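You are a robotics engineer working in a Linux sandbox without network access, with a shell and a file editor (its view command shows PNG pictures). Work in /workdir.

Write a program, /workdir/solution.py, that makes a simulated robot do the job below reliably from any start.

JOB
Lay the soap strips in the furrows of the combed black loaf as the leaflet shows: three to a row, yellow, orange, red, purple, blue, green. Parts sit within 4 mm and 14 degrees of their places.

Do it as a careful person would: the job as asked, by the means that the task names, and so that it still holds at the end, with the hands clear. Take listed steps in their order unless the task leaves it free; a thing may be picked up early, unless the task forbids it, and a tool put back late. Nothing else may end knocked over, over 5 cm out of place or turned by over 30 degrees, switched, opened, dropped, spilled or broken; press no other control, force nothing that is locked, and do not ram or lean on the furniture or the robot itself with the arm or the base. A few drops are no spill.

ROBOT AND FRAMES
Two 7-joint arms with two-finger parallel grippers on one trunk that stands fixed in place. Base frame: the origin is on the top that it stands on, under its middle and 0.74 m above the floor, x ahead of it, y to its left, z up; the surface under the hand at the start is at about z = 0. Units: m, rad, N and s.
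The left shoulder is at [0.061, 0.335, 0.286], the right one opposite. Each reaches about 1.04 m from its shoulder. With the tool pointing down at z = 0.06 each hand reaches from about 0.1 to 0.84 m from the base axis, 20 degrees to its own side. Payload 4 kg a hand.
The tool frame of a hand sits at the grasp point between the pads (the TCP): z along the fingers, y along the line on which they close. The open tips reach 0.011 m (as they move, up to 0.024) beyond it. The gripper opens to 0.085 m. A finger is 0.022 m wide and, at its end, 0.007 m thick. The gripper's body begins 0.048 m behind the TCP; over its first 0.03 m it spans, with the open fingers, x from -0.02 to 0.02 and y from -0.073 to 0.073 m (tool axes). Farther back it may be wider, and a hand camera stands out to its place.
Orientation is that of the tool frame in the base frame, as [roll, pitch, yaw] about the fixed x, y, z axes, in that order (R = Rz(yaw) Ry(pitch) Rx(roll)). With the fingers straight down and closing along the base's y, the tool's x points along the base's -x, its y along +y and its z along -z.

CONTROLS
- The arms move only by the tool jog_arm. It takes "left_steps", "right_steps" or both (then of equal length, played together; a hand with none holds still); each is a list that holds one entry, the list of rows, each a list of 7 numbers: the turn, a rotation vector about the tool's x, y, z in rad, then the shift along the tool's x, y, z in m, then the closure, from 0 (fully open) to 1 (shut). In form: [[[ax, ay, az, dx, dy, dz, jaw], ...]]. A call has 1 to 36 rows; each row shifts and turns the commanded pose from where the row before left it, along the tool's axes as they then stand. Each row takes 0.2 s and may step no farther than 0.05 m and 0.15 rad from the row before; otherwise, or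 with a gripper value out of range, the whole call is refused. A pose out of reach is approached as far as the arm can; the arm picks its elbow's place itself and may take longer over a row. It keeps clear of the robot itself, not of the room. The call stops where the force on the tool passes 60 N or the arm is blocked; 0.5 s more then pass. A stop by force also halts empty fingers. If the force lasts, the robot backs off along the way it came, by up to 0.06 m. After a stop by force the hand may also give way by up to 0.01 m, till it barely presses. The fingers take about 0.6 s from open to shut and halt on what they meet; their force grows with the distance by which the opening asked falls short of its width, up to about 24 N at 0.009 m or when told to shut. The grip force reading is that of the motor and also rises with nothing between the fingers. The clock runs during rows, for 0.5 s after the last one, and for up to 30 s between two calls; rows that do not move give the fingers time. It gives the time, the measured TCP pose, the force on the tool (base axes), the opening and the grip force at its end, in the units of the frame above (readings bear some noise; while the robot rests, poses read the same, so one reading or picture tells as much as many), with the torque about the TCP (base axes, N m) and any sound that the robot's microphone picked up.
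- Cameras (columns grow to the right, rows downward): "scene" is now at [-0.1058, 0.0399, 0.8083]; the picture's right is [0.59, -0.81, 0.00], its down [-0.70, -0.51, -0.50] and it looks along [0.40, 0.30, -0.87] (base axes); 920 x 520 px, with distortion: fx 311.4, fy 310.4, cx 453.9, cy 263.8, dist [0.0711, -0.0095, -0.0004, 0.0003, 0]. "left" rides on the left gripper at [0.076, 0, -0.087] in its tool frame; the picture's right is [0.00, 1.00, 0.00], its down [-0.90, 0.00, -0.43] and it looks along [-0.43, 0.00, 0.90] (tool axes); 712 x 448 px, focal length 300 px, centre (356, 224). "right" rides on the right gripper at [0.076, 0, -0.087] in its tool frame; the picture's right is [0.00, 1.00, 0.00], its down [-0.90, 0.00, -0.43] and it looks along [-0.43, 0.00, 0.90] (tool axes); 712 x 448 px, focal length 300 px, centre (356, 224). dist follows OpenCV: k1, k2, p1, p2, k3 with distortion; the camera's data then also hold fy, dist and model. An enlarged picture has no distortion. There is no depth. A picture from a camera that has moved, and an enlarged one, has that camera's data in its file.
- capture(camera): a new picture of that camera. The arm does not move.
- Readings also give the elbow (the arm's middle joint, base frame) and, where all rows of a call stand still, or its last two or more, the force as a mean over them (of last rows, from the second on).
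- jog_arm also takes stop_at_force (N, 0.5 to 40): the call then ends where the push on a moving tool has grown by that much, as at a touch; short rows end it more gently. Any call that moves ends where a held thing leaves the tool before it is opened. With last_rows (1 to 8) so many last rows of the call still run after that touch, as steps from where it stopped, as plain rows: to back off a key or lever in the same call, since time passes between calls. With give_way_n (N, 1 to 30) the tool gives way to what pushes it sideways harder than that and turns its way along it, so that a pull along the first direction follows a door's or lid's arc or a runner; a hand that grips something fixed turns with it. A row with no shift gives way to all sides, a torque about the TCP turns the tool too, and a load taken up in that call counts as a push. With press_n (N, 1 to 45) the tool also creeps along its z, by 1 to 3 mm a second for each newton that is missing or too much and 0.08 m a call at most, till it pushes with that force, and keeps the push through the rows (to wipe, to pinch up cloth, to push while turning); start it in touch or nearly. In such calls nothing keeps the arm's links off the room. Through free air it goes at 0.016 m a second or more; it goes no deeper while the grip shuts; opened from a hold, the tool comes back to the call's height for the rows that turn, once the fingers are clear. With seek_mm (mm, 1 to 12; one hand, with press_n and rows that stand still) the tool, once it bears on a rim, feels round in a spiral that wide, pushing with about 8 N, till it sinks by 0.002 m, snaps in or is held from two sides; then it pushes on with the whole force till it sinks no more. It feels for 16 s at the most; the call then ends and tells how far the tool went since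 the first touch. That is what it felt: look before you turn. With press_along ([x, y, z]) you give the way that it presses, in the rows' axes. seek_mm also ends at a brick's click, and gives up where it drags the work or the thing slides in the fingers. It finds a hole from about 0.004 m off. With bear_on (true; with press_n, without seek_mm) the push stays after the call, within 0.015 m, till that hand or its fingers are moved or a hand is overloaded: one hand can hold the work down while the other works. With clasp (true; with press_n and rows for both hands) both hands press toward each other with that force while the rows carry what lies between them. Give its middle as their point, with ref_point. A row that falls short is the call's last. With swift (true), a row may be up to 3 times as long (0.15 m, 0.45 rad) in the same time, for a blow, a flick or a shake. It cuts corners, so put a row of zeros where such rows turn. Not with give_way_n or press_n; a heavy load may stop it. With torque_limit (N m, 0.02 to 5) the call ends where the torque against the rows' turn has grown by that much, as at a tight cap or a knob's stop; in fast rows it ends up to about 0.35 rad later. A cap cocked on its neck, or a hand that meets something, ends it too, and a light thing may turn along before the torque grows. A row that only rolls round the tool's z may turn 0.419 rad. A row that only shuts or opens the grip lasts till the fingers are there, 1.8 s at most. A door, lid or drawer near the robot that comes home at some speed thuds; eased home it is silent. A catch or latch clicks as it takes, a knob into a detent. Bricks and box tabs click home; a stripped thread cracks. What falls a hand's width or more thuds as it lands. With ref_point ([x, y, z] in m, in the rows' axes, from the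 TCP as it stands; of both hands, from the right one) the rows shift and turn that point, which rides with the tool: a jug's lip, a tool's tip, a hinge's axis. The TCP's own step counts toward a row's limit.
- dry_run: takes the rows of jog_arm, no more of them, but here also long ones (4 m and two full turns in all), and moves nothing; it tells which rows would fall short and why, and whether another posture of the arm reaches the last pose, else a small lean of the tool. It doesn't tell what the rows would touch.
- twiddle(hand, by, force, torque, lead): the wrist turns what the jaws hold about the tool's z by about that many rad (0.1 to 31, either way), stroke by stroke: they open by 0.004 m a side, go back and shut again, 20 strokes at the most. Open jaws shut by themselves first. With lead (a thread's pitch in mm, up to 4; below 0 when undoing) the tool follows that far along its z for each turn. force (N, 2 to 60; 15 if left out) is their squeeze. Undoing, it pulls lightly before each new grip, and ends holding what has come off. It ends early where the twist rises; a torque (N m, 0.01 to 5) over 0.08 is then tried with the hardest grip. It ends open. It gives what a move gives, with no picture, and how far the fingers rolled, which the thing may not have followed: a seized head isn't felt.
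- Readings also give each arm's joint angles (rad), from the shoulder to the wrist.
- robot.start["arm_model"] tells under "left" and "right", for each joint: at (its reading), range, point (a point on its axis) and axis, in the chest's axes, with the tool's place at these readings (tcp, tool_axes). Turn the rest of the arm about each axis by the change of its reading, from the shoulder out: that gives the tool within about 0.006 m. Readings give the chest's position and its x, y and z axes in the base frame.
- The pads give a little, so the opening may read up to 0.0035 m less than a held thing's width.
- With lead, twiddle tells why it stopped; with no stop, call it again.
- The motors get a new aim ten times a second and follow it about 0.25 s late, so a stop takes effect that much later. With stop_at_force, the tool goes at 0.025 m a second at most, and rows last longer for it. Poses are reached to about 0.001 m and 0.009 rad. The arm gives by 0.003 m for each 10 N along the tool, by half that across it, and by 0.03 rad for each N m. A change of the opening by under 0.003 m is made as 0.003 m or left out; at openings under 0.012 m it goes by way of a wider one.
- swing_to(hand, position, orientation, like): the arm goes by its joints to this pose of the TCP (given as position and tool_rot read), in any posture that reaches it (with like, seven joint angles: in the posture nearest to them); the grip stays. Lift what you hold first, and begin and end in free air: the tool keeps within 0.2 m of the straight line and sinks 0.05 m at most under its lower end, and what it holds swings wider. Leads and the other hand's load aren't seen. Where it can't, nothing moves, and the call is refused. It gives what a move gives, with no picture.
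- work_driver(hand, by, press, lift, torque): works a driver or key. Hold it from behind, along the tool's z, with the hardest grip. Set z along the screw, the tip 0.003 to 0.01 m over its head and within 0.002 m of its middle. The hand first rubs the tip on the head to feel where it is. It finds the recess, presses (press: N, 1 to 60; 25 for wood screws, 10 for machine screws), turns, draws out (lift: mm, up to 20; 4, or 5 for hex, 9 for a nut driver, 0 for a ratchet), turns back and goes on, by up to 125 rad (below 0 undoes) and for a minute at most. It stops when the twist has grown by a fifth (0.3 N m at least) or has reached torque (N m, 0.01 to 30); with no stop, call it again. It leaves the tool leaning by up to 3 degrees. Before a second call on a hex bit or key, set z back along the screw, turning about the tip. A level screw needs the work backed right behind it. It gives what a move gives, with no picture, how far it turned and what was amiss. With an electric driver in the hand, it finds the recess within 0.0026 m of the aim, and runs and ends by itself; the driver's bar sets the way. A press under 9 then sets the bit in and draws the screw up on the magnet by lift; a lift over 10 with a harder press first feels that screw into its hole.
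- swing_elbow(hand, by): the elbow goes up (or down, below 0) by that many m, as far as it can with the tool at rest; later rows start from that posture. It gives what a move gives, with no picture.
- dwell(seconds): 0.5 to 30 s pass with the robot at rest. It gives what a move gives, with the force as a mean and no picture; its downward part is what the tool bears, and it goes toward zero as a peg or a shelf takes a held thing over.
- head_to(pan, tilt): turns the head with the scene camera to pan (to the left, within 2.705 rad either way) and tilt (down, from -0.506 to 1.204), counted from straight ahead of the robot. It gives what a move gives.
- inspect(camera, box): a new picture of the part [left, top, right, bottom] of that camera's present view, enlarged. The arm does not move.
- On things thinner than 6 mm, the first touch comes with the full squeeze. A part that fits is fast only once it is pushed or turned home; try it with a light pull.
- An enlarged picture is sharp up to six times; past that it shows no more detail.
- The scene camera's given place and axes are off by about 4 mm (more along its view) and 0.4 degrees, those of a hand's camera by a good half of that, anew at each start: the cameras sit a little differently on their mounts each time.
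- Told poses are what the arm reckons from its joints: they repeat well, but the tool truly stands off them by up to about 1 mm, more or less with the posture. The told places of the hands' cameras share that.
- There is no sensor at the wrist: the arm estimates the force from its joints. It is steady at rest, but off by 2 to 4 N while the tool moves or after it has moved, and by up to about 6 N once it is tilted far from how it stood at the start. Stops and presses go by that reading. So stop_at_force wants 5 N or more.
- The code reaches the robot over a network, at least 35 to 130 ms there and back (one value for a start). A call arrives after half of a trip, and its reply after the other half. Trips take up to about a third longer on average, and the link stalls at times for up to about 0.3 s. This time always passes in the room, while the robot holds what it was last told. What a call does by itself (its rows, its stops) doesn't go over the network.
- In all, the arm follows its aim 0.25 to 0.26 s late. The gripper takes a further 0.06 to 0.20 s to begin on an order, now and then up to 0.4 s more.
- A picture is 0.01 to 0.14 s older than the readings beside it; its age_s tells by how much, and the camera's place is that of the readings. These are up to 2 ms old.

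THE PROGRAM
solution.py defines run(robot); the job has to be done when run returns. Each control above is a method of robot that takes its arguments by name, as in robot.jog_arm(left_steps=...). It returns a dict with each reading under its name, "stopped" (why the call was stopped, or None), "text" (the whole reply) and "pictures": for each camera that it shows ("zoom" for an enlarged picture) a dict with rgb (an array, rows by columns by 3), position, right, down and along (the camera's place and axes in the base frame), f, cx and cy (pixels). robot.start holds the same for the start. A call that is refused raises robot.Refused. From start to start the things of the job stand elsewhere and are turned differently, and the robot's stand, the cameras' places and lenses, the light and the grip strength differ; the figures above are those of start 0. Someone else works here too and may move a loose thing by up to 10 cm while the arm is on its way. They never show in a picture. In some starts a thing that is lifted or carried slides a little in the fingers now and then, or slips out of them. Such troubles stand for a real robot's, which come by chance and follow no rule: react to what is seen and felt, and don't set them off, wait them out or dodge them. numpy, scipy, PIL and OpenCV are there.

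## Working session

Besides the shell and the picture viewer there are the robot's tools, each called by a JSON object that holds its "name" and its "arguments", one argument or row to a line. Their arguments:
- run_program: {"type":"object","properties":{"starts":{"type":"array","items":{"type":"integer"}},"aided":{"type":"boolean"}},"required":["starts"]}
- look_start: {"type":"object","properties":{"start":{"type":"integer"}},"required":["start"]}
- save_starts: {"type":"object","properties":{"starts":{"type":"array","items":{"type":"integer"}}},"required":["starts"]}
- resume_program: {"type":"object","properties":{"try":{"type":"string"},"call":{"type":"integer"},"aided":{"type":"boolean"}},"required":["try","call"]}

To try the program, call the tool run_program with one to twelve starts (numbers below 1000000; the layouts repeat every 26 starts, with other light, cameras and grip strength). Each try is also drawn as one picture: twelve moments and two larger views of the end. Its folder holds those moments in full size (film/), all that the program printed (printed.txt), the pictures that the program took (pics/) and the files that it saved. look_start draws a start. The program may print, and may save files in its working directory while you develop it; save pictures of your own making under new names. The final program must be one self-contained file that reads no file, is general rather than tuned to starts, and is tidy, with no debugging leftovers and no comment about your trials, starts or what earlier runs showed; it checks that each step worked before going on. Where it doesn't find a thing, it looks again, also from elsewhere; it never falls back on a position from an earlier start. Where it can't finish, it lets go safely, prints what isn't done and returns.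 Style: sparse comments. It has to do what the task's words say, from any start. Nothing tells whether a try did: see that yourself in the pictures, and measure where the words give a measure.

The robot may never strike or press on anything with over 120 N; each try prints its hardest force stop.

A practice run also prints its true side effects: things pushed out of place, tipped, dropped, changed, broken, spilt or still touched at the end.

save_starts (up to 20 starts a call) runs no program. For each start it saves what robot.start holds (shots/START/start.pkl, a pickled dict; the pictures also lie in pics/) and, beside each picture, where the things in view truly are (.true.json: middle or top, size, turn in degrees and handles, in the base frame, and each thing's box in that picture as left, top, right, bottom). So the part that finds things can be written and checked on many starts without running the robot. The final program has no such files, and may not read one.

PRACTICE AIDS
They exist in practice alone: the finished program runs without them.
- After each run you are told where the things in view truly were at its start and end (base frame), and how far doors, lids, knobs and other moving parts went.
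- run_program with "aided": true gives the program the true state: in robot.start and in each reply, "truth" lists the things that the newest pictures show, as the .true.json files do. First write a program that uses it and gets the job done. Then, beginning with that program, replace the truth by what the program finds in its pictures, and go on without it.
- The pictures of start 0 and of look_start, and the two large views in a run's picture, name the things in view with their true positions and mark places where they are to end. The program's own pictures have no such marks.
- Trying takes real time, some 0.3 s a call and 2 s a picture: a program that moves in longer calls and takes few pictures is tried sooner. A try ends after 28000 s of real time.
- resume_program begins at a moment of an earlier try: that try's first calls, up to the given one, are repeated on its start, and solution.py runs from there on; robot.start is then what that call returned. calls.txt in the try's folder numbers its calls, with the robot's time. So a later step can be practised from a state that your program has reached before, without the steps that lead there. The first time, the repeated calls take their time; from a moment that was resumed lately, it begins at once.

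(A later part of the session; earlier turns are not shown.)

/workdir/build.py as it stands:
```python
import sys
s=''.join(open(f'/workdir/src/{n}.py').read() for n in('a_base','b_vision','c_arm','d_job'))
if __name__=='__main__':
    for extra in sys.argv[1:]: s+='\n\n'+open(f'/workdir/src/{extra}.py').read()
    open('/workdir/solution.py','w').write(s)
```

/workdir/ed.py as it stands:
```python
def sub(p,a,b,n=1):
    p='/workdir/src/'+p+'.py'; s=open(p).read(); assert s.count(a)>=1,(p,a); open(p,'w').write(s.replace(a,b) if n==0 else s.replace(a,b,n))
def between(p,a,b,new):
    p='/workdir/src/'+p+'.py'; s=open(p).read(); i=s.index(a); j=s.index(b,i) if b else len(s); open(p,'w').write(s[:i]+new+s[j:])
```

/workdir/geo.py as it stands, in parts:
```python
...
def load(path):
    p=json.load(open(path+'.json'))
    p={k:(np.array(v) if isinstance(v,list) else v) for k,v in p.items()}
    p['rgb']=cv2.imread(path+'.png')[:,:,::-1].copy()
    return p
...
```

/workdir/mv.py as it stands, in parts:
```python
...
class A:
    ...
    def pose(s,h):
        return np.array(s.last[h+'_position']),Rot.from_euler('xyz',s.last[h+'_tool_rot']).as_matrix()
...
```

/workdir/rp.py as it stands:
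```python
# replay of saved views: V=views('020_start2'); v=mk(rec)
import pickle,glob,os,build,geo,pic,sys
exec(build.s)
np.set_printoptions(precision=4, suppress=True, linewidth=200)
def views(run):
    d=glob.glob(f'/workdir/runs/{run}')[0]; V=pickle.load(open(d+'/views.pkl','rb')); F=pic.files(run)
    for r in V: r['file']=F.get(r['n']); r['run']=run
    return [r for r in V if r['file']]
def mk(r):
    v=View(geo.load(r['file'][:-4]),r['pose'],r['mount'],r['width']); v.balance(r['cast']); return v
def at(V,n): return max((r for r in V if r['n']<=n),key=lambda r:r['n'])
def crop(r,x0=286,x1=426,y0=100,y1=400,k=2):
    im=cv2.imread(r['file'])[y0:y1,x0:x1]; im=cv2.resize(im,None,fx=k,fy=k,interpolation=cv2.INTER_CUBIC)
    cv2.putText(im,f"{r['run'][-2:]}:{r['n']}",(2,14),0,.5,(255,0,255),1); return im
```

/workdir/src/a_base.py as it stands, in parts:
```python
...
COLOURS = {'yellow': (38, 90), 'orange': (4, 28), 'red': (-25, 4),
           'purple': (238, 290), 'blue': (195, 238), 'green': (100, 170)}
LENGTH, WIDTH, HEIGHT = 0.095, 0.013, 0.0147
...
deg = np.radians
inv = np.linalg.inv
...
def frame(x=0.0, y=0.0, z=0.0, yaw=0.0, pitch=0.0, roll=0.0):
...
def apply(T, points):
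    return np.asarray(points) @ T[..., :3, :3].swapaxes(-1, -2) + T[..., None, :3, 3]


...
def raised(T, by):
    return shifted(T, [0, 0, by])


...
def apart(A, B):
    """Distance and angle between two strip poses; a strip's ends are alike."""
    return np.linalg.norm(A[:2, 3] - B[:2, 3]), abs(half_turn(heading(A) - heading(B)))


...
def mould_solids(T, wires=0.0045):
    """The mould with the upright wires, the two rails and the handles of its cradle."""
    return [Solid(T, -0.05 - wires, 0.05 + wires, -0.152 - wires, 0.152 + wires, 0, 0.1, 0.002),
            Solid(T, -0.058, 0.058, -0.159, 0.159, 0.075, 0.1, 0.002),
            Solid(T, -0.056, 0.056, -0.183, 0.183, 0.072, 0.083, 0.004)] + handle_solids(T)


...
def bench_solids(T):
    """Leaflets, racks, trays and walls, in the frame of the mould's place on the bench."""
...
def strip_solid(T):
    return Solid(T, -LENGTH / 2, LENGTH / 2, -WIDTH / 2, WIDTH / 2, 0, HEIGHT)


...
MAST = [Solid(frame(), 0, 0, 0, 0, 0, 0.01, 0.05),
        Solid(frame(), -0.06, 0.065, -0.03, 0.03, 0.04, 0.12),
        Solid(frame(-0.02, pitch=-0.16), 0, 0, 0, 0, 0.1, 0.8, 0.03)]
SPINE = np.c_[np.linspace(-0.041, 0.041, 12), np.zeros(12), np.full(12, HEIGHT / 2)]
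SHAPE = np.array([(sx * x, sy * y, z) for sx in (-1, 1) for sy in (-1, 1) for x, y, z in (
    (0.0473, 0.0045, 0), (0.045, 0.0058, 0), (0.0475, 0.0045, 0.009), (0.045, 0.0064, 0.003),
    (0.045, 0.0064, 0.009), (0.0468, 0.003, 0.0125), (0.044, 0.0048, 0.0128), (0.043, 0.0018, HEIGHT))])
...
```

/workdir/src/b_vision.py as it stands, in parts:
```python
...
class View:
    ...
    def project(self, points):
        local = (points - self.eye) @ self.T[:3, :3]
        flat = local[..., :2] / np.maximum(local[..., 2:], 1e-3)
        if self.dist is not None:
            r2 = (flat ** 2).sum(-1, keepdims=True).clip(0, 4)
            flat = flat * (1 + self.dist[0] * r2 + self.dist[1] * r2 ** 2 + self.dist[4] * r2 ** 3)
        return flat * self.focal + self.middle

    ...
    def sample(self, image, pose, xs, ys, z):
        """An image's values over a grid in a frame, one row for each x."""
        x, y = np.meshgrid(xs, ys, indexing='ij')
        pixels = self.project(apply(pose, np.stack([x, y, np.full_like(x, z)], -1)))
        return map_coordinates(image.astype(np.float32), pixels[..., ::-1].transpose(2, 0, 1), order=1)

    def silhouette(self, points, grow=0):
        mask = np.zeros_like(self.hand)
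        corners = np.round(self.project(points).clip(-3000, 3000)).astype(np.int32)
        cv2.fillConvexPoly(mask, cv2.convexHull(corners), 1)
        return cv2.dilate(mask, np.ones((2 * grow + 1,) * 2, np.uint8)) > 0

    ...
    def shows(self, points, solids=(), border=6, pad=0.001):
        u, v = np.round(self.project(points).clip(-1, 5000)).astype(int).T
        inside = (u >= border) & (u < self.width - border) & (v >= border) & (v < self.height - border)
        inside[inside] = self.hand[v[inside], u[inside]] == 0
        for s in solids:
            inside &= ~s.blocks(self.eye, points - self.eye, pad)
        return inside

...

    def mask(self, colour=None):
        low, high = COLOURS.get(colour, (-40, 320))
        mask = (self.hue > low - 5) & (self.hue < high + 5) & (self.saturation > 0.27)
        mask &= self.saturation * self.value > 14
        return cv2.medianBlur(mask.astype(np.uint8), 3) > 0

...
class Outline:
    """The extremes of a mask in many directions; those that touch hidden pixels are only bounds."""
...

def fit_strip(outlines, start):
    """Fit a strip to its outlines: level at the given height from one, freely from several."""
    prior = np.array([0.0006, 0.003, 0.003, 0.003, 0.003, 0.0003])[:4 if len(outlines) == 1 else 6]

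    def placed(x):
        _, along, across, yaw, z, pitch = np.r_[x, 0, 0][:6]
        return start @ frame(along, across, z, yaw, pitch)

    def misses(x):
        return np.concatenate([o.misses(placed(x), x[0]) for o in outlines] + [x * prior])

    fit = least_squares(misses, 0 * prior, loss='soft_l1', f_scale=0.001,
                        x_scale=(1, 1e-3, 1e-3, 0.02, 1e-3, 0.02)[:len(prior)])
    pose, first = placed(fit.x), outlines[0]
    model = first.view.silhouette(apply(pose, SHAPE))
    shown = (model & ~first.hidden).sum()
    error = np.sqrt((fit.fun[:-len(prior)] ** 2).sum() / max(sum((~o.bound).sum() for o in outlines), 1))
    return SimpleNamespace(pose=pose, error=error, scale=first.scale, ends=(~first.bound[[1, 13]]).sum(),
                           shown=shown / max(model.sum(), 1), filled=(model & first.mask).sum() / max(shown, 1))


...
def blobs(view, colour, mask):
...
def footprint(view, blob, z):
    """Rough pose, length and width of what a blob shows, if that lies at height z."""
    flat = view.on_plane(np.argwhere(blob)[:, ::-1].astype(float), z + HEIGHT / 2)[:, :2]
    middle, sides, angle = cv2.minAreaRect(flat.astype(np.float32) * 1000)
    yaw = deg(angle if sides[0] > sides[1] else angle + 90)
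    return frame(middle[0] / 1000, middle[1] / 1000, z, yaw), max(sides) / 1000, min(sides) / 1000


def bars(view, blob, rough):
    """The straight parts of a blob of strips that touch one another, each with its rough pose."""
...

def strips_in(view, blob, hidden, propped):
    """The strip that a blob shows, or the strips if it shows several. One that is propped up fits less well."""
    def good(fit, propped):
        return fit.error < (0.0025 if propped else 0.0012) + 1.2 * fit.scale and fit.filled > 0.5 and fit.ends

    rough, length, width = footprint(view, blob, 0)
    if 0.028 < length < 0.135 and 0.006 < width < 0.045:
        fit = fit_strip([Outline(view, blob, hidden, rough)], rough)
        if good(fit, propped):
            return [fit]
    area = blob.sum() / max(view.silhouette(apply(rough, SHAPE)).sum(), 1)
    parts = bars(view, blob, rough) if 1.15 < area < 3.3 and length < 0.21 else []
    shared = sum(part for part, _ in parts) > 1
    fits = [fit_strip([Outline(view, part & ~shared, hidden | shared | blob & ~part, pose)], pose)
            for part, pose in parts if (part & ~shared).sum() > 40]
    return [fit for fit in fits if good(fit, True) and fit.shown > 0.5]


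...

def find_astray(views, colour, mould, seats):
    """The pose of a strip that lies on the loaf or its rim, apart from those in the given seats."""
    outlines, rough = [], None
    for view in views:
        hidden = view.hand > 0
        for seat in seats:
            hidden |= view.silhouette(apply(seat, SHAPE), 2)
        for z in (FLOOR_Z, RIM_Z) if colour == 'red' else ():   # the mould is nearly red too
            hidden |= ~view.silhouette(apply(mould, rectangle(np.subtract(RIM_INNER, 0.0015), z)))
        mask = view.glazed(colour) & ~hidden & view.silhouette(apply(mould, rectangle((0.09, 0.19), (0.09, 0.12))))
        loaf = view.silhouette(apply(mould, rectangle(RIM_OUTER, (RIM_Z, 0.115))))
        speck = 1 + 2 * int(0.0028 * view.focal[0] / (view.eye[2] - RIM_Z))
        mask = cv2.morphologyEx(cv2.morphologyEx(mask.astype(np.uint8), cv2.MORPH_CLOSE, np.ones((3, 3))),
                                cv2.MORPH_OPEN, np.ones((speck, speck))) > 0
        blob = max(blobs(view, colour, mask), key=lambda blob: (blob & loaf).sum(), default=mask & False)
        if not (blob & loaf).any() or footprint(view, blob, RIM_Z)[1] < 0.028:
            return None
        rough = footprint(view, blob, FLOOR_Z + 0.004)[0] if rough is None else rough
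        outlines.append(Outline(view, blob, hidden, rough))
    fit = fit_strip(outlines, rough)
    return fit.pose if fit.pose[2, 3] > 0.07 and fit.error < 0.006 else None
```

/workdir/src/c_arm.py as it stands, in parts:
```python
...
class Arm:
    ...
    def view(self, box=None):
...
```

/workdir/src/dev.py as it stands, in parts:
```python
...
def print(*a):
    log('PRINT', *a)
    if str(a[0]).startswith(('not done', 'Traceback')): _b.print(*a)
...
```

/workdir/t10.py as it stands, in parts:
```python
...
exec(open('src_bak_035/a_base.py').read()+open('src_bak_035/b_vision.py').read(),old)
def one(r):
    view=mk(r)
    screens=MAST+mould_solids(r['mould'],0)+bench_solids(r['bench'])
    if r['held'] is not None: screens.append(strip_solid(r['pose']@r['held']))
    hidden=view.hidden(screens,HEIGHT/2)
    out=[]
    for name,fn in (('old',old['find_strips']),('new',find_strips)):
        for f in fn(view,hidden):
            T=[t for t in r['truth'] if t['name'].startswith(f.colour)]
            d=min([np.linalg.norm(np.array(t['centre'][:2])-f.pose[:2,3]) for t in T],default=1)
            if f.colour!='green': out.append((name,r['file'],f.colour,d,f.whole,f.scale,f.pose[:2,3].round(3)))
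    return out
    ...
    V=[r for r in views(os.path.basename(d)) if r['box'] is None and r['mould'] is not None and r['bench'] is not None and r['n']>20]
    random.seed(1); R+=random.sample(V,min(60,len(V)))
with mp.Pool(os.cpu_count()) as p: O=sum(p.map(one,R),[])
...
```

View /workdir/t.png

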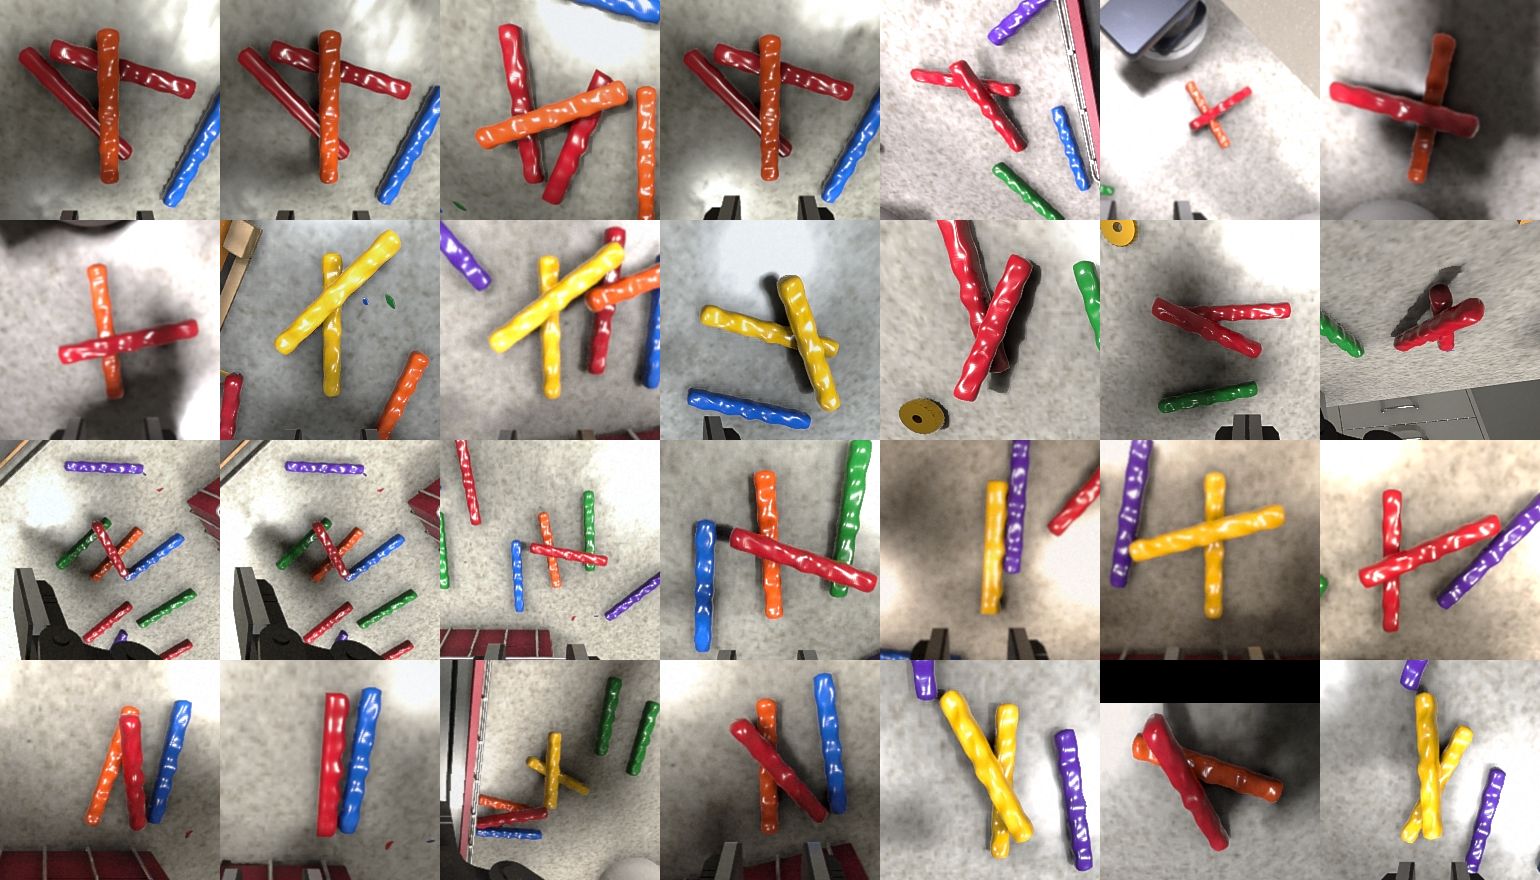

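```bash
cd /workdir && cat > e5.py <<'E'
from ed import *
sub('b_vision','''def fit_strip(outlines, start):
    """Fit a strip to its outlines: level at the given height from one, freely from several."""
    prior = np.array([0.0006, 0.003, 0.003, 0.003, 0.003, 0.0003])[:4 if len(outlines) == 1 else 6]
''','''def fit_strip(outlines, start, free=()):
    """Fit a strip to its outlines. Its height and slope stay as they are, unless free has weights for them."""
    prior = np.array([0.0006, 0.003, 0.003, 0.003, *free])
''')
sub('b_vision','''    fit = fit_strip(outlines, rough)
    return fit.pose''','''    fit = fit_strip(outlines, rough, (0.003, 0.0003))
    return fit.pose''')
between('b_vision','def strips_in(','def find_astray(','''def on_bench(outline, rough, propped):
    """The strip that an outline shows: flat on the bench or, if it may be, propped up on something."""
    fit = fit_strip([outline], rough)
    if propped and fit.ends == 2 and fit.error > 0.0004 + 0.4 * fit.scale:
        higher = fit_strip([outline], raised(fit.pose, 0.005), (0.04, 0.008))
        fit = higher if 0.005 < higher.pose[2, 3] < 0.035 else fit
    fit.whole = fit.ends == 2 and fit.shown > (0.6 if propped else 0.85)
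    allowed = (0.002 if propped else 0.0012) + 1.2 * fit.scale
    return [fit] if fit.error < allowed and fit.filled > 0.5 and fit.ends else []


def strips_in(view, blob, hidden, propped):
    """The strips that a blob of one colour shows."""
    rough, length, width = footprint(view, blob, 0)
    area = blob.sum() / max(view.silhouette(apply(rough, SHAPE)).sum(), 1)
    several = area < 3.6 and length < 0.22 and (area > 1.3 or area > 0.8 and width > 0.024)
    parts = bars(view, blob, rough) if several else []
    shared = sum(part for part, _ in parts) > 1
    fits = [fit for part, pose in parts if (part & ~shared).sum() > 40
            for fit in on_bench(Outline(view, part & ~shared, hidden | shared | blob & ~part, pose), pose, True)]
    if len(fits) < 2 and 0.028 < length < 0.135 and 0.006 < width < 0.045:
        return on_bench(Outline(view, blob, hidden, rough), rough, propped) or fits
    return fits


def find_strips(view, hidden, tumbled=()):
    """Strips on the bench. Those of the tumbled colours, and those that touch others, may be propped up."""
    found, coloured = [], view.mask() & ~hidden
    _, heaps = cv2.connectedComponents(cv2.dilate(coloured.astype(np.uint8), np.ones((3, 3), np.uint8)))
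    for colour in COLOURS:
        mask, groups = view.mask(colour) & ~hidden, {}
        others = cv2.morphologyEx((coloured & ~mask).astype(np.uint8), cv2.MORPH_OPEN, np.ones((5, 5)))
        others = cv2.dilate(others, np.ones((5, 5), np.uint8)) > 0
        for blob in blobs(view, colour, mask):
            groups.setdefault(heaps[blob].max(), []).append(blob)
        for pieces in groups.values():
            joined = np.any(pieces, 0)   # a strip under another shows in pieces
            covered, propped = hidden | others & ~joined, colour in tumbled or others[joined].any()
            fits = strips_in(view, joined, covered, propped)
            if not fits and len(pieces) > 1:
                fits = [fit for piece in pieces for fit in strips_in(view, piece, covered, propped)]
            for fit in fits:
                fit.colour = colour
            found += fits
    return found


''')
E
python e5.py; python build.py; cat > h2.py <<'E'
from rp import *
import multiprocessing as mp
R=pickle.load(open('heap.pkl','rb'))
def one(k):
    r=R[k]; view=mk(r)
    screens=MAST+mould_solids(r['mould'],0)+bench_solids(r['bench'])
    if r['held'] is not None: screens.append(strip_solid(r['pose']@r['held']))
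    hidden=view.hidden(screens,HEIGHT/2); F=find_strips(view,hidden); out=[]
    for t in r['heap']:
        P=frame(*t['centre'][:2],t['centre'][2]-.007,deg(t['yaw']))
        if hidden[view.silhouette(apply(P,SHAPE),2)].any(): continue
        C=[f for f in F if t['name'].startswith(f.colour) and apart(f.pose,P)[0]<.03 and apart(f.pose,P)[1]<.4]
        f=min(C,key=lambda f:apart(f.pose,P)[0],default=None)
        d=np.linalg.norm(view.eye-t['centre'])
        out.append((k,t['name'][:6],P[2,3],t.get('tilt'),d)+((np.nan,)*6 if f is None else (*(inv(P)@f.pose)[:3,3],apart(f.pose,P)[1],f.whole,f.error)))
    return out
with mp.Pool(2) as p: O=sum(p.map(one,range(len(R))),[])
pickle.dump(O,open('h2.pkl','wb'))
A=np.array([o[2:3]+o[4:] for o in O],float)
for up in (0,1):
  for close in (1,0):
    S=A[((A[:,0]>.004)==up)&((A[:,1]<.3)==close)]; ok=np.isfinite(S[:,2]); S2=S[ok]
    print('raised' if up else 'flat  ','close' if close else 'far  ',len(S),'found %.2f whole %.2f'%(ok.mean(),S2[:,6].mean()),'p50/p90/max along,across,z,yaw',*[np.round(np.percentile(abs(S2[:,i]),(50,90,100))*(1000 if i<5 else 57),1) for i in (2,3,4,5)])
print([ (o[0],o[1],round(o[2],3)) for o in O if np.isnan(o[5])])
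E
time python h2.py
```

```text
flat   close 299 found 0.92 whole 0.69 p50/p90/max along,across,z,yaw [ 0.9  3.  10. ] [1.  3.1 6.5] [ 0.   0.  16.7] [ 0.3  1.2 10.9]
flat   far   69 found 0.91 whole 0.70 p50/p90/max along,across,z,yaw [0.7 2.8 7.5] [0.8 3.3 5.9] [0.  0.8 9.6] [0.4 1.3 6.3]
raised close 192 found 0.86 whole 0.63 p50/p90/max along,across,z,yaw [ 2.2  6.8 20.1] [1.5 5.3 9. ] [12. 15. 15.] [ 1.1  4.1 10. ]
raised far   46 found 0.93 whole 0.51 p50/p90/max along,across,z,yaw [ 3.7  9.4 11.1] [ 3.3  8.1 10.7] [14. 15. 15.] [1.  6.3 9.7]
[(13, 'red so', np.float64(-0.001)), (17, 'red so', np.float64(-0.001)), (21, 'orange', np.float64(0.015)), (24, 'orange', np.float64(0.015)), (25, 'red so', np.float64(-0.001)), (27, 'orange', np.float64(0.015)), (28, 'red so', np.float64(-0.001)), (29, 'red so', np.float64(-0.001)), (30, 'orange', np.float64(0.015)), (34, 'orange', np.float64(0.0)), (34, 'red so', np.float64(0.012)), (39, 'red so', np.float64(0.012)), (44, 'orange', np.float64(0.0)), (46, 'red so', np.float64(0.012)), (48, 'orange', np.float64(0.0)), (52, 'orange', np.float64(0.0)), (52, 'red so', np.float64(0.012)), (54, 'red so', np.float64(0.012)), (55, 'orange', np.float64(0.0)), (57, 'orange', np.float64(0.0)), (60, 'red so', np.float64(0.012)), (62, 'red so', np.float64(0.012)), (66, 'orange', np.float64(0.015)), (81, 'yellow', np.float64(0.015)), (81, 'orange', np.float64(0.015)), (82, 'orange', np.float64(0.015)), (83, 'yellow', np.float64(0.015)), (85, 'yellow', np.float64(0.015)), (85, 'orange', np.float64(0.015)), (89, 'orange', np.float64(0.015)), (93, 'orange', np.float64(0.015)), (95, 'orange', np.float64(0.015)), (104, 'orange', np.float64(0.0)), (104, 'red so', np.float64(0.012)), (107, 'red so', np.float64(0.012)), (112, 'orange', np.float64(0.0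)), (112, 'red so', np.float64(0.012)), (117, 'red so', np.float64(0.012)), (127, 'orange', np.float64(0.0)), (128, 'orange', np.float64(0.0)), (132, 'orange', np.float64(0.0)), (139, 'orange', np.float64(0.0)), (143, 'orange', np.float64(0.0)), (145, 'orange', np.float64(0.0)), (146, 'orange', np.float64(0.0)), (151, 'orange', np.float64(0.0)), (153, 'orange', np.float64(0.0)), (154, 'green ', np.float64(0.0)), (181, 'yellow', np.float64(0.015)), (190, 'orange', np.float64(0.0)), (190, 'red so', np.float64(0.013)), (195, 'orange', np.float64(0.0)), (199, 'orange', np.float64(0.0)), (207, 'yellow', np.float64(0.014)), (215, 'orange', np.float64(0.0)), (222, 'orange', np.float64(-0.001)), (232, 'yellow', np.float64(0.012)), (239, 'orange', np.float64(0.0)), (248, 'orange', np.float64(0.0))]
real	0m58.999s
user	1m49.987s
sys	0m4.011s
```

```bash
cd /workdir && cat > h3.py <<'E'
from rp import *
import random
for d in sorted(glob.glob('runs/03[46]_start*')):
    V=[r for r in views(os.path.basename(d)) if r['box'] is None and r['bench'] is not None and r['n']>20]
    random.seed(0); H={c:[] for c in COLOURS}
    for r in random.sample(V[:60],14):
        v=mk(r); hid=v.hand>0; col=v.mask()
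        for t in r['truth']:
            P=frame(*t['centre'][:2],t['centre'][2]-.007,deg(t['yaw']))
            if P[2,3]>.003 or np.linalg.norm(v.eye-P[:3,3])>.35 or not v.shows(apply(P,SPINE),MAST+mould_solids(r['mould'])).all(): continue
            m=v.silhouette(apply(P,SHAPE*(.9,.7,.9)))&col
            if m.sum()>100: H[t['name'].split()[0]].append(np.percentile(v.hue[m],(5,50,95)))
    print(d[5:],*[f"{c[:3]} {np.min(H[c],0)[1]:.0f}..{np.max(H[c],0)[1]:.0f} [{np.median(H[c],0)[0]:.0f},{np.median(H[c],0)[2]:.0f}]" for c in COLOURS if H[c]],sep=' | ')
E
python h3.py
```

```text
034_start101 | yel 45..60 [46,71] | ora 13..18 [11,19] | red -6..-2 [-11,4] | blu 219..221 [217,226] | gre 129..129 [116,141]
034_start102 | yel 45..49 [42,56] | ora 15..16 [11,19] | red -7..-7 [-9,-2] | pur 258..258 [251,260] | blu 219..222 [218,225] | gre 133..133 [120,139]
034_start103 | yel 46..66 [44,68] | ora 15..27 [12,24] | red -9..-3 [-9,1] | pur 259..259 [254,260] | blu 213..221 [213,225] | gre 132..132 [119,140]
034_start104 | yel 53..53 [46,63] | ora 14..20 [12,19] | red -7..-5 [-9,-3] | pur 256..257 [252,260] | blu 219..220 [217,223] | gre 130..134 [127,137]
034_start105 | yel 42..44 [39,47] | ora 13..17 [10,19] | red -7..-6 [-12,0] | pur 257..258 [250,260] | blu 221..222 [130,226]
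034_start106 | yel 47..52 [42,56] | ora 16..17 [11,19] | red -7..-1 [-9,2] | blu 221..221 [217,225]
034_start107 | yel 49..49 [45,59] | ora 15..18 [12,19] | red -7..-6 [-11,-3] | pur 256..259 [253,260] | blu 220..221 [218,224] | gre 128..134 [124,138]
034_start108 | yel 47..65 [44,67] | ora 15..24 [13,23] | red -10..-2 [-10,1] | pur 256..258 [251,260] | blu 218..222 [215,224]
034_start109 | yel 47..65 [44,66] | ora 14..20 [13,22] | red -7..-3 [-10,0] | pur 256..258 [252,260] | blu 219..224 [216,226]
034_start110 | yel 45..46 [43,47] | ora 13..19 [10,18] | red -7..-3 [-9,-0] | pur 257..259 [253,260] | blu 219..224 [219,226]
034_start111 | yel 44..52 [43,63] | ora 13..18 [12,20] | red -7..-4 [-12,-2] | pur 257..258 [251,260] | blu 220..222 [218,225] | gre 127..132 [123,137]
034_start39 | yel 48..48 [44,59] | ora 17..17 [12,19] | red -8..-3 [-10,-1] | pur 258..258 [253,260] | blu 222..222 [220,226] | gre 133..134 [126,140]
036_start0 | yel 45..54 [42,58] | ora 15..15 [9,18] | red -6..-4 [-8,15] | pur 258..258 [250,260] | blu 220..222 [218,227] | gre 132..134 [129,138]
036_start12 | yel 46..62 [41,66] | ora 11..20 [10,22] | red -7..-4 [-9,-1] | pur 255..258 [253,260] | blu 222..222 [219,227] | gre 135..135 [132,136]
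036_start15 | yel 44..58 [42,56] | ora 12..14 [6,18] | red -7..1 [-8,31] | pur 256..257 [252,260] | blu 219..224 [217,227]
036_start18 | yel 41..46 [42,48] | ora 13..17 [11,19] | red -7..-7 [-11,-3] | pur 257..257 [252,259] | blu 219..225 [217,227] | gre 132..134 [127,139]
036_start21 | yel 57..62 [45,64] | ora 13..19 [10,22] | red -9..-5 [-13,-2] | pur 257..258 [252,260] | blu 77..225 [214,226] | gre 133..133 [107,141]
036_start3 | yel 41..61 [40,61] | ora 13..19 [10,19] | red -4..39 [-8,4] | pur 42..259 [247,262] | blu 220..223 [219,225] | gre 113..131 [114,135]
036_start6 | yel 45..57 [42,62] | ora 10..17 [-8,18] | red -8..-8 [-11,-4] | pur 255..259 [252,260] | blu 220..225 [217,226] | gre 133..133 [122,141]
036_start9 | yel 44..56 [42,59] | ora 14..15 [9,18] | pur 257..258 [253,260] | blu 221..223 [218,227] | gre 132..132 [125,137]
```

```bash
cd /workdir && cat > e6.py <<'E'
from ed import *
sub('b_vision','''    def mask(self, colour=None):
        low, high = COLOURS.get(colour, (-40, 320))
        mask = (self.hue > low - 5) & (self.hue < high + 5) & (self.saturation > 0.27)
''','''    def mask(self, colour, slack=5):
        low, high = COLOURS[colour]
        mask = (self.hue > low - slack) & (self.hue < high + slack) & (self.saturation > 0.27)
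''')
between('b_vision','    found, coloured = [], view.mask() & ~hidden','        for blob in blobs(view, colour, mask):','''    found, box = [], np.ones((5, 5), np.uint8)
    cores = {c: cv2.morphologyEx(np.uint8(view.mask(c, 0) & ~hidden), cv2.MORPH_OPEN, box) for c in COLOURS}
    _, heaps = cv2.connectedComponents(cv2.dilate(sum(cores.values()), box))
    for colour in COLOURS:
        others, groups = sum(cores.values()) - cores[colour], {}
        mask, others = view.mask(colour) & ~hidden & (others == 0), cv2.dilate(others, box) > 0
''')
sub('b_vision','''    if propped and fit.ends == 2 and fit.error > 0.0004 + 0.4 * fit.scale:
''','''    if propped and fit.ends == 2:
''')
sub('b_vision','''higher if 0.005 < higher.pose[2, 3] < 0.035 else fit''','''higher''')
sub('b_vision','(0.04, 0.008)','(0.01, 0.008)')
E
python e6.py; python build.py; time python h2.py | cut -c1-900; cat > h4.py <<'E'
import pickle,numpy as np
O=pickle.load(open('h2.pkl','rb')); A=np.array([o[2:3]+o[4:] for o in O],float)
for up in (0,1):
  for lo,hi in ((0,.25),(.25,.32),(.32,.5)):
    S=A[((A[:,0]>.004)==up)&(A[:,1]>lo)&(A[:,1]<=hi)&(A[:,6]==1)]
    if len(S): print(up,hi,len(S),np.round(np.percentile(S[:,4]+S[:,0],(0,5,25,50,75,95,100))*1000,1))
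E
python h4.py
```

```text
flat   close 299 found 0.98 whole 0.74 p50/p90/max along,across,z,yaw [ 1.   3.4 20.4] [1.2 3.2 9.5] [ 1.4  5.4 41.8] [ 0.5  1.4 17.2]
flat   far   69 found 0.88 whole 0.69 p50/p90/max along,across,z,yaw [ 1.7  5.8 12.6] [2.1 4.3 9.4] [ 4.8 13.1 25.1] [0.7 2.2 7.5]
raised close 192 found 0.91 whole 0.66 p50/p90/max along,across,z,yaw [ 2.2  6.7 24. ] [ 1.5  5.8 10.8] [10.  15.  37.5] [0.9 3.4 9.2]
raised far   46 found 0.91 whole 0.50 p50/p90/max along,across,z,yaw [ 3.2 10.5 18.4] [ 3.2  8.5 12.5] [14.  15.  60.8] [0.7 5.7 9.7]
[(1, 'orange', np.float64(0.015)), (13, 'red so', np.float64(-0.001)), (17, 'red so', np.float64(-0.001)), (21, 'orange', np.float64(0.015)), (25, 'red so', np.float64(-0.001)), (28, 'red so', np.float64(-0.001)), (29, 'red so', np.float64(-0.001)), (51, 'red so', np.float64(0.012)), (66, 'orange', np.float64(0.015)), (81, 'yellow', np.float64(0.015)), (81, 'orange', np.float64(0.015)), (82, 'orange', np.float64(0.015)), (83, 'yellow', np.float64(0.015)), (85, 'yellow', np.float64(0.015)), (85, 'orange', np.float64(0.015)), (89, 'orange', np.float64(0.015)), (93, 'orange', np.float64(0.015)), (95, 'orange', np.float64(0.015)), (104, 'orange', np.float64(0.0)), (104, 'red so', np.float64(0.012)), (107, 'red so', np.float64(0.012)), (112, 'orange', np.float64(0.0)), (112, 'red so', np.float64(0.012)), (117, 'red so', np.float64(0.012)), (127, 'orange', np.float64(0.0)), (129, 'green ', np.
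0 0.25 190 [-30.4  -8.9  -3.6  -2.   -0.8   1.3  41.8]
0 0.32 28 [-13.2 -11.   -4.   -0.7   2.4   4.2   6.9]
0 0.5 40 [-25.1 -18.8 -10.3  -7.   -3.1   4.8  20.6]
1 0.25 107 [-24.5  -9.7   1.8   7.8  12.1  16.2  41.4]
1 0.32 11 [-4.2 -2.7  6.  11.2 15.  24.3 28.2]
1 0.5 18 [-48.8 -46.   -1.8   7.1  10.8  15.   20.2]
real	0m56.938s
user	1m49.074s
sys	0m2.762s
```

```bash
cd /workdir && cat > e7.py <<'E'
from ed import *
sub('b_vision','''def fit_strip(outlines, start, free=()):
    """Fit a strip to its outlines. Its height and slope stay as they are, unless free has weights for them."""
    prior = np.array([0.0006, 0.003, 0.003, 0.003, *free])
''','''def fit_strip(outlines, start):
    """Fit a strip to its outlines: level at the given height from one, freely from several."""
    prior = np.array([0.0006, 0.003, 0.003, 0.003, 0.003, 0.0003])[:4 if len(outlines) == 1 else 6]
''')
sub('b_vision','''    fit = fit_strip(outlines, rough, (0.003, 0.0003))
    return fit.pose''','''    fit = fit_strip(outlines, rough)
    return fit.pose''')
between('b_vision','def on_bench(','def find_strips(','''def strips_in(view, blob, hidden, touching, tumbled):
    """The strips that a blob of one colour shows. One that may be propped up on something fits less well."""
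    def fitted(outline, pose, touching):
        fit = fit_strip([outline], pose)
        fit.whole = fit.ends == 2 and fit.shown > 0.85 or touching and fit.shown > 0.6 and fit.seen > 0.085
        allowed = (0.0025 if touching or tumbled else 0.0012) + 1.2 * fit.scale
        return [fit] if fit.error < allowed and fit.filled > 0.5 and (fit.ends or fit.whole) else []

    rough, length, width = footprint(view, blob, 0)
    area = blob.sum() / max(view.silhouette(apply(rough, SHAPE)).sum(), 1)
    several = area < 3.6 and length < 0.22 and (area > 1.3 or area > 0.8 and width > 0.024)
    parts = bars(view, blob, rough) if several else []
    shared = sum(part for part, _ in parts) > 1
    fits = [fit for part, pose in parts if (part & ~shared).sum() > 40
            for fit in fitted(Outline(view, part & ~shared, hidden | shared | blob & ~part, pose), pose, True)]
    if len(fits) < 2 and 0.028 < length < 0.135 and 0.006 < width < 0.045:
        return fitted(Outline(view, blob, hidden, rough), rough, touching) or fits
    return fits


''')
sub('b_vision','''touching and fit.shown > 0.6 and fit.seen > 0.085''','''touching and footprint(view, outline.mask, 0)[1] > 0.07''')
sub('b_vision','''    """Strips on the bench. Those of the tumbled colours, and those that touch others, may be propped up."""
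''','''    """Strips on the bench, as if they all lay flat on it."""
''')
sub('b_vision','''            covered, propped = hidden | others & ~joined, colour in tumbled or others[joined].any()
            fits = strips_in(view, joined, covered, propped)
            if not fits and len(pieces) > 1:
                fits = [fit for piece in pieces for fit in strips_in(view, piece, covered, propped)]
''','''            setting = hidden | others & ~joined, others[joined].any(), colour in tumbled
            fits = strips_in(view, joined, *setting)
            if not fits and len(pieces) > 1:
                fits = [fit for piece in pieces for fit in strips_in(view, piece, *setting)]
''')
E
python e7.py; python build.py; time python h2.py | cut -c1-400; cat > h5.py <<'E'
from rp import *
R=pickle.load(open('heap.pkl','rb')); O=pickle.load(open('h2.pkl','rb'))
bad=sorted({o[0] for o in O if np.isnan(o[5]) or abs(o[6])>.008 or o[8]>.15}); print(len(bad),bad)
ims=[]
for k in bad[:28]:
    r=R[k]; v=mk(r); im=cv2.imread(r['file'])
    for f in find_strips(v,v.hidden(MAST+mould_solids(r['mould'],0)+bench_solids(r['bench']),HEIGHT/2)):
        cv2.polylines(im,[cv2.convexHull(v.project(apply(f.pose,SHAPE)).astype(np.int32))],True,(255,255,0),1)
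    u=v.project(np.array([r['heap'][0]['centre']]))[0].astype(int); im=cv2.copyMakeBorder(im,110,110,110,110,0)[u[1]:u[1]+220,u[0]:u[0]+220].copy()
    cv2.putText(im,str(k),(2,14),0,.5,(255,0,255),1); ims.append(im)
while len(ims)%7: ims.append(ims[0]*0)
cv2.imwrite('t.png',np.vstack([np.hstack(ims[i:i+7]) for i in range(0,len(ims),7)]))
E
python h5.py
```

```text
flat   close 299 found 0.98 whole 0.97 p50/p90/max along,across,z,yaw [0.8 2.7 5.7] [0.9 2.8 5. ] [0. 0. 1.] [0.3 1.1 6.1]
flat   far   69 found 0.90 whole 1.00 p50/p90/max along,across,z,yaw [0.8 2.7 7.5] [0.8 3.5 5.9] [0. 1. 1.] [0.4 1.2 2.1]
raised close 192 found 0.97 whole 1.00 p50/p90/max along,across,z,yaw [ 3.2  7.3 20.1] [ 2.5  6.7 13.4] [14. 15. 15.] [ 1.1  4.2 10.7]
raised far   46 found 1.00 whole 1.00 p50/p90/max along,across,z,yaw [ 4.2 10.4 12.4] [ 3.6  8.9 10.7] [14. 15. 15.] [1.  5.5 9.7]
[(104, 'orange', np.float64(0.0)), (104, 'red so', np.float64(0.012)), (112, 'orange', np.float64(0.0)), (112, 'red so', np.float64(0.012)), (117, 'red so', np.float64(0.012)), (127, 'orange', np.float64(0.0)), (128, 'orange', np.float64(0.0)), (129, 'green ', np.float64(0.0)), (132, 'orange', np.float64(0.0)), (140, 'green ', np.float64(0.0)), (147, 'orange', np.float64(0.0)), (151, 'orange', np.
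34 [29, 36, 40, 46, 82, 83, 95, 101, 102, 104, 112, 115, 117, 127, 128, 129, 132, 140, 143, 147, 151, 153, 154, 175, 190, 207, 226, 232, 256, 260, 262, 265, 278, 280]
real	0m54.666s
user	1m46.260s
sys	0m1.792s
```

View /workdir/t.png

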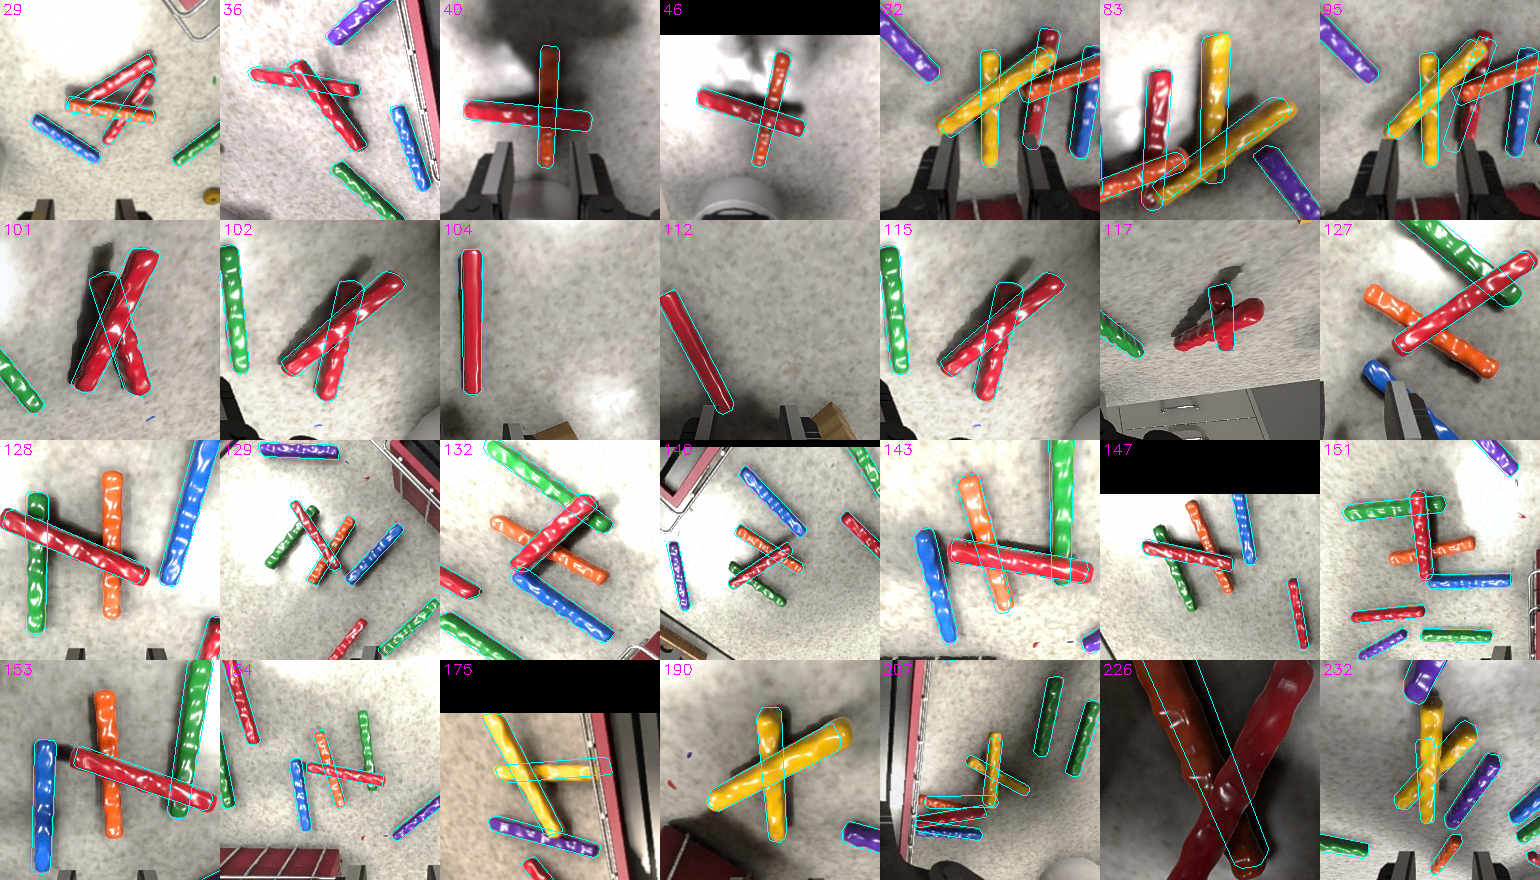

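```bash
cd /workdir && cat > e8.py <<'E'
from ed import *
sub('b_vision','''        others, groups = sum(cores.values()) - cores[colour], {}
        mask, others = view.mask(colour) & ~hidden & (others == 0), cv2.dilate(others, box) > 0
        for blob in blobs(view, colour, mask):
''','''        others, groups = cv2.dilate(sum(cores.values()) - cores[colour], box), {}
        beside = cv2.dilate(others, box) > 0
        for blob in blobs(view, colour, view.mask(colour) & ~hidden & ~(beside & (cores[colour] == 0))):
''')
sub('b_vision','''setting = hidden | others & ~joined, others[joined].any(), colour in tumbled''','''setting = hidden | beside & ~joined, others[joined].any(), colour in tumbled''')
E
python e8.py; python build.py; python h2.py | cut -c1-400; python h5.py; sed -i 's/min(60,len(V))/min(40,len(V))/' t10.py; sed -i "s/^def one(r):/def one(r):\n    View.mask0=View.mask/; s/for f in fn(view,hidden):/for f in fn(view if name=='new' else mko(r),hidden):/" t10.py; sed -i "s/^def one(r):/def mko(r):\n    v=old['View'](geo.load(r['file'][:-4]),r['pose'],r['mount'],r['width']); v.balance(r['cast']); return v\ndef one(r):/" t10.py; cat >> t10.py <<'E'
for name in ('old','new'):
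    d=np.array([o[3] for o in O if o[0]==name and o[4] and o[5]<.0011]); print('close whole',name,len(d),[(d>k).sum() for k in (.003,.004,.006,.012,.025)])
    d=np.array([o[3] for o in O if o[0]==name and o[4] and o[5]>=.0011]); print('far whole',name,len(d),[(d>k).sum() for k in (.003,.004,.006,.012,.025)])
E
python t10.py
```

```text
flat   close 299 found 0.99 whole 0.98 p50/p90/max along,across,z,yaw [0.8 2.7 5.6] [0.9 2.8 8.3] [0. 0. 1.] [0.2 1.  4. ]
flat   far   69 found 0.93 whole 0.97 p50/p90/max along,across,z,yaw [0.8 2.6 7.5] [0.7 2.6 5.8] [0.  0.7 1. ] [0.4 1.1 1.5]
raised close 192 found 0.97 whole 1.00 p50/p90/max along,across,z,yaw [ 3.   7.5 20.2] [ 2.4  6.7 14.9] [14. 15. 15.] [ 1.1  4.2 10.7]
raised far   46 found 1.00 whole 1.00 p50/p90/max along,across,z,yaw [ 4.3 10.3 12.4] [ 3.6  8.4 11.1] [14. 15. 15.] [1.  5.8 9.7]
[(25, 'red so', np.float64(-0.001)), (28, 'red so', np.float64(-0.001)), (45, 'orange', np.float64(0.0)), (104, 'orange', np.float64(0.0)), (104, 'red so', np.float64(0.012)), (112, 'orange', np.float64(0.0)), (112, 'red so', np.float64(0.012)), (117, 'red so', np.float64(0.012)), (129, 'green ', np.float64(0.0)), (140, 'green ', np.float64(0.0)), (190, 'red so', np.float64(0.013)), (226, 'red so'
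33 [24, 25, 28, 29, 36, 40, 45, 46, 82, 83, 95, 101, 102, 104, 112, 115, 117, 129, 140, 143, 173, 175, 190, 207, 226, 232, 247, 256, 260, 262, 265, 278, 280]
old 2260 [np.int64(296), np.int64(58), np.int64(13), np.int64(3), np.int64(2)]
new 2322 [np.int64(331), np.int64(78), np.int64(23), np.int64(10), np.int64(9)]
ir/runs/034_start104/pics/472_left.png yellow 0.732 True 0.0022 [-0.207  0.015]
ir/runs/034_start104/pics/472_left.png yellow 0.757 True 0.0024 [-0.225 -0.004]
ir/runs/034_start104/pics/472_left.png red 0.522 False 0.0012 [-0.126  0.356]
r/runs/034_start106/pics/485_right.png yellow 0.557 True 0.0022 [-0.087 -0.233]
r/runs/034_start106/pics/485_right.png yellow 0.562 True 0.0022 [-0.095 -0.229]
ir/runs/034_start108/pics/318_left.png purple 0.018 False 0.0014 [0.173 0.498]
ir/runs/035_start113/pics/348_left.png yellow 0.711 True 0.002 [-0.252  0.168]
ir/runs/035_start113/pics/348_left.png yellow 0.796 True 0.0023 [-0.339  0.164]
ir/runs/035_start115/pics/028_left.png yellow 0.013 True 0.0023 [0.226 0.267]
ir/runs/035_start116/pics/186_left.png yellow 0.012 True 0.0016 [0.394 0.558]
r/runs/035_start116/pics/1054_left.png yellow 0.012 True 0.0016 [0.394 0.558]
ir/runs/035_start123/pics/027_left.png yellow 0.019 True 0.0023 [0.254 0.349]
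close whole old 630 [np.int64(31), np.int64(10), np.int64(0), np.int64(0), np.int64(0)]
far whole old 529 [np.int64(48), np.int64(19), np.int64(4), np.int64(0), np.int64(0)]
close whole new 681 [np.int64(43), np.int64(14), np.int64(2), np.int64(0), np.int64(0)]
far whole new 564 [np.int64(73), np.int64(42), np.int64(25), np.int64(11), np.int64(7)]
```

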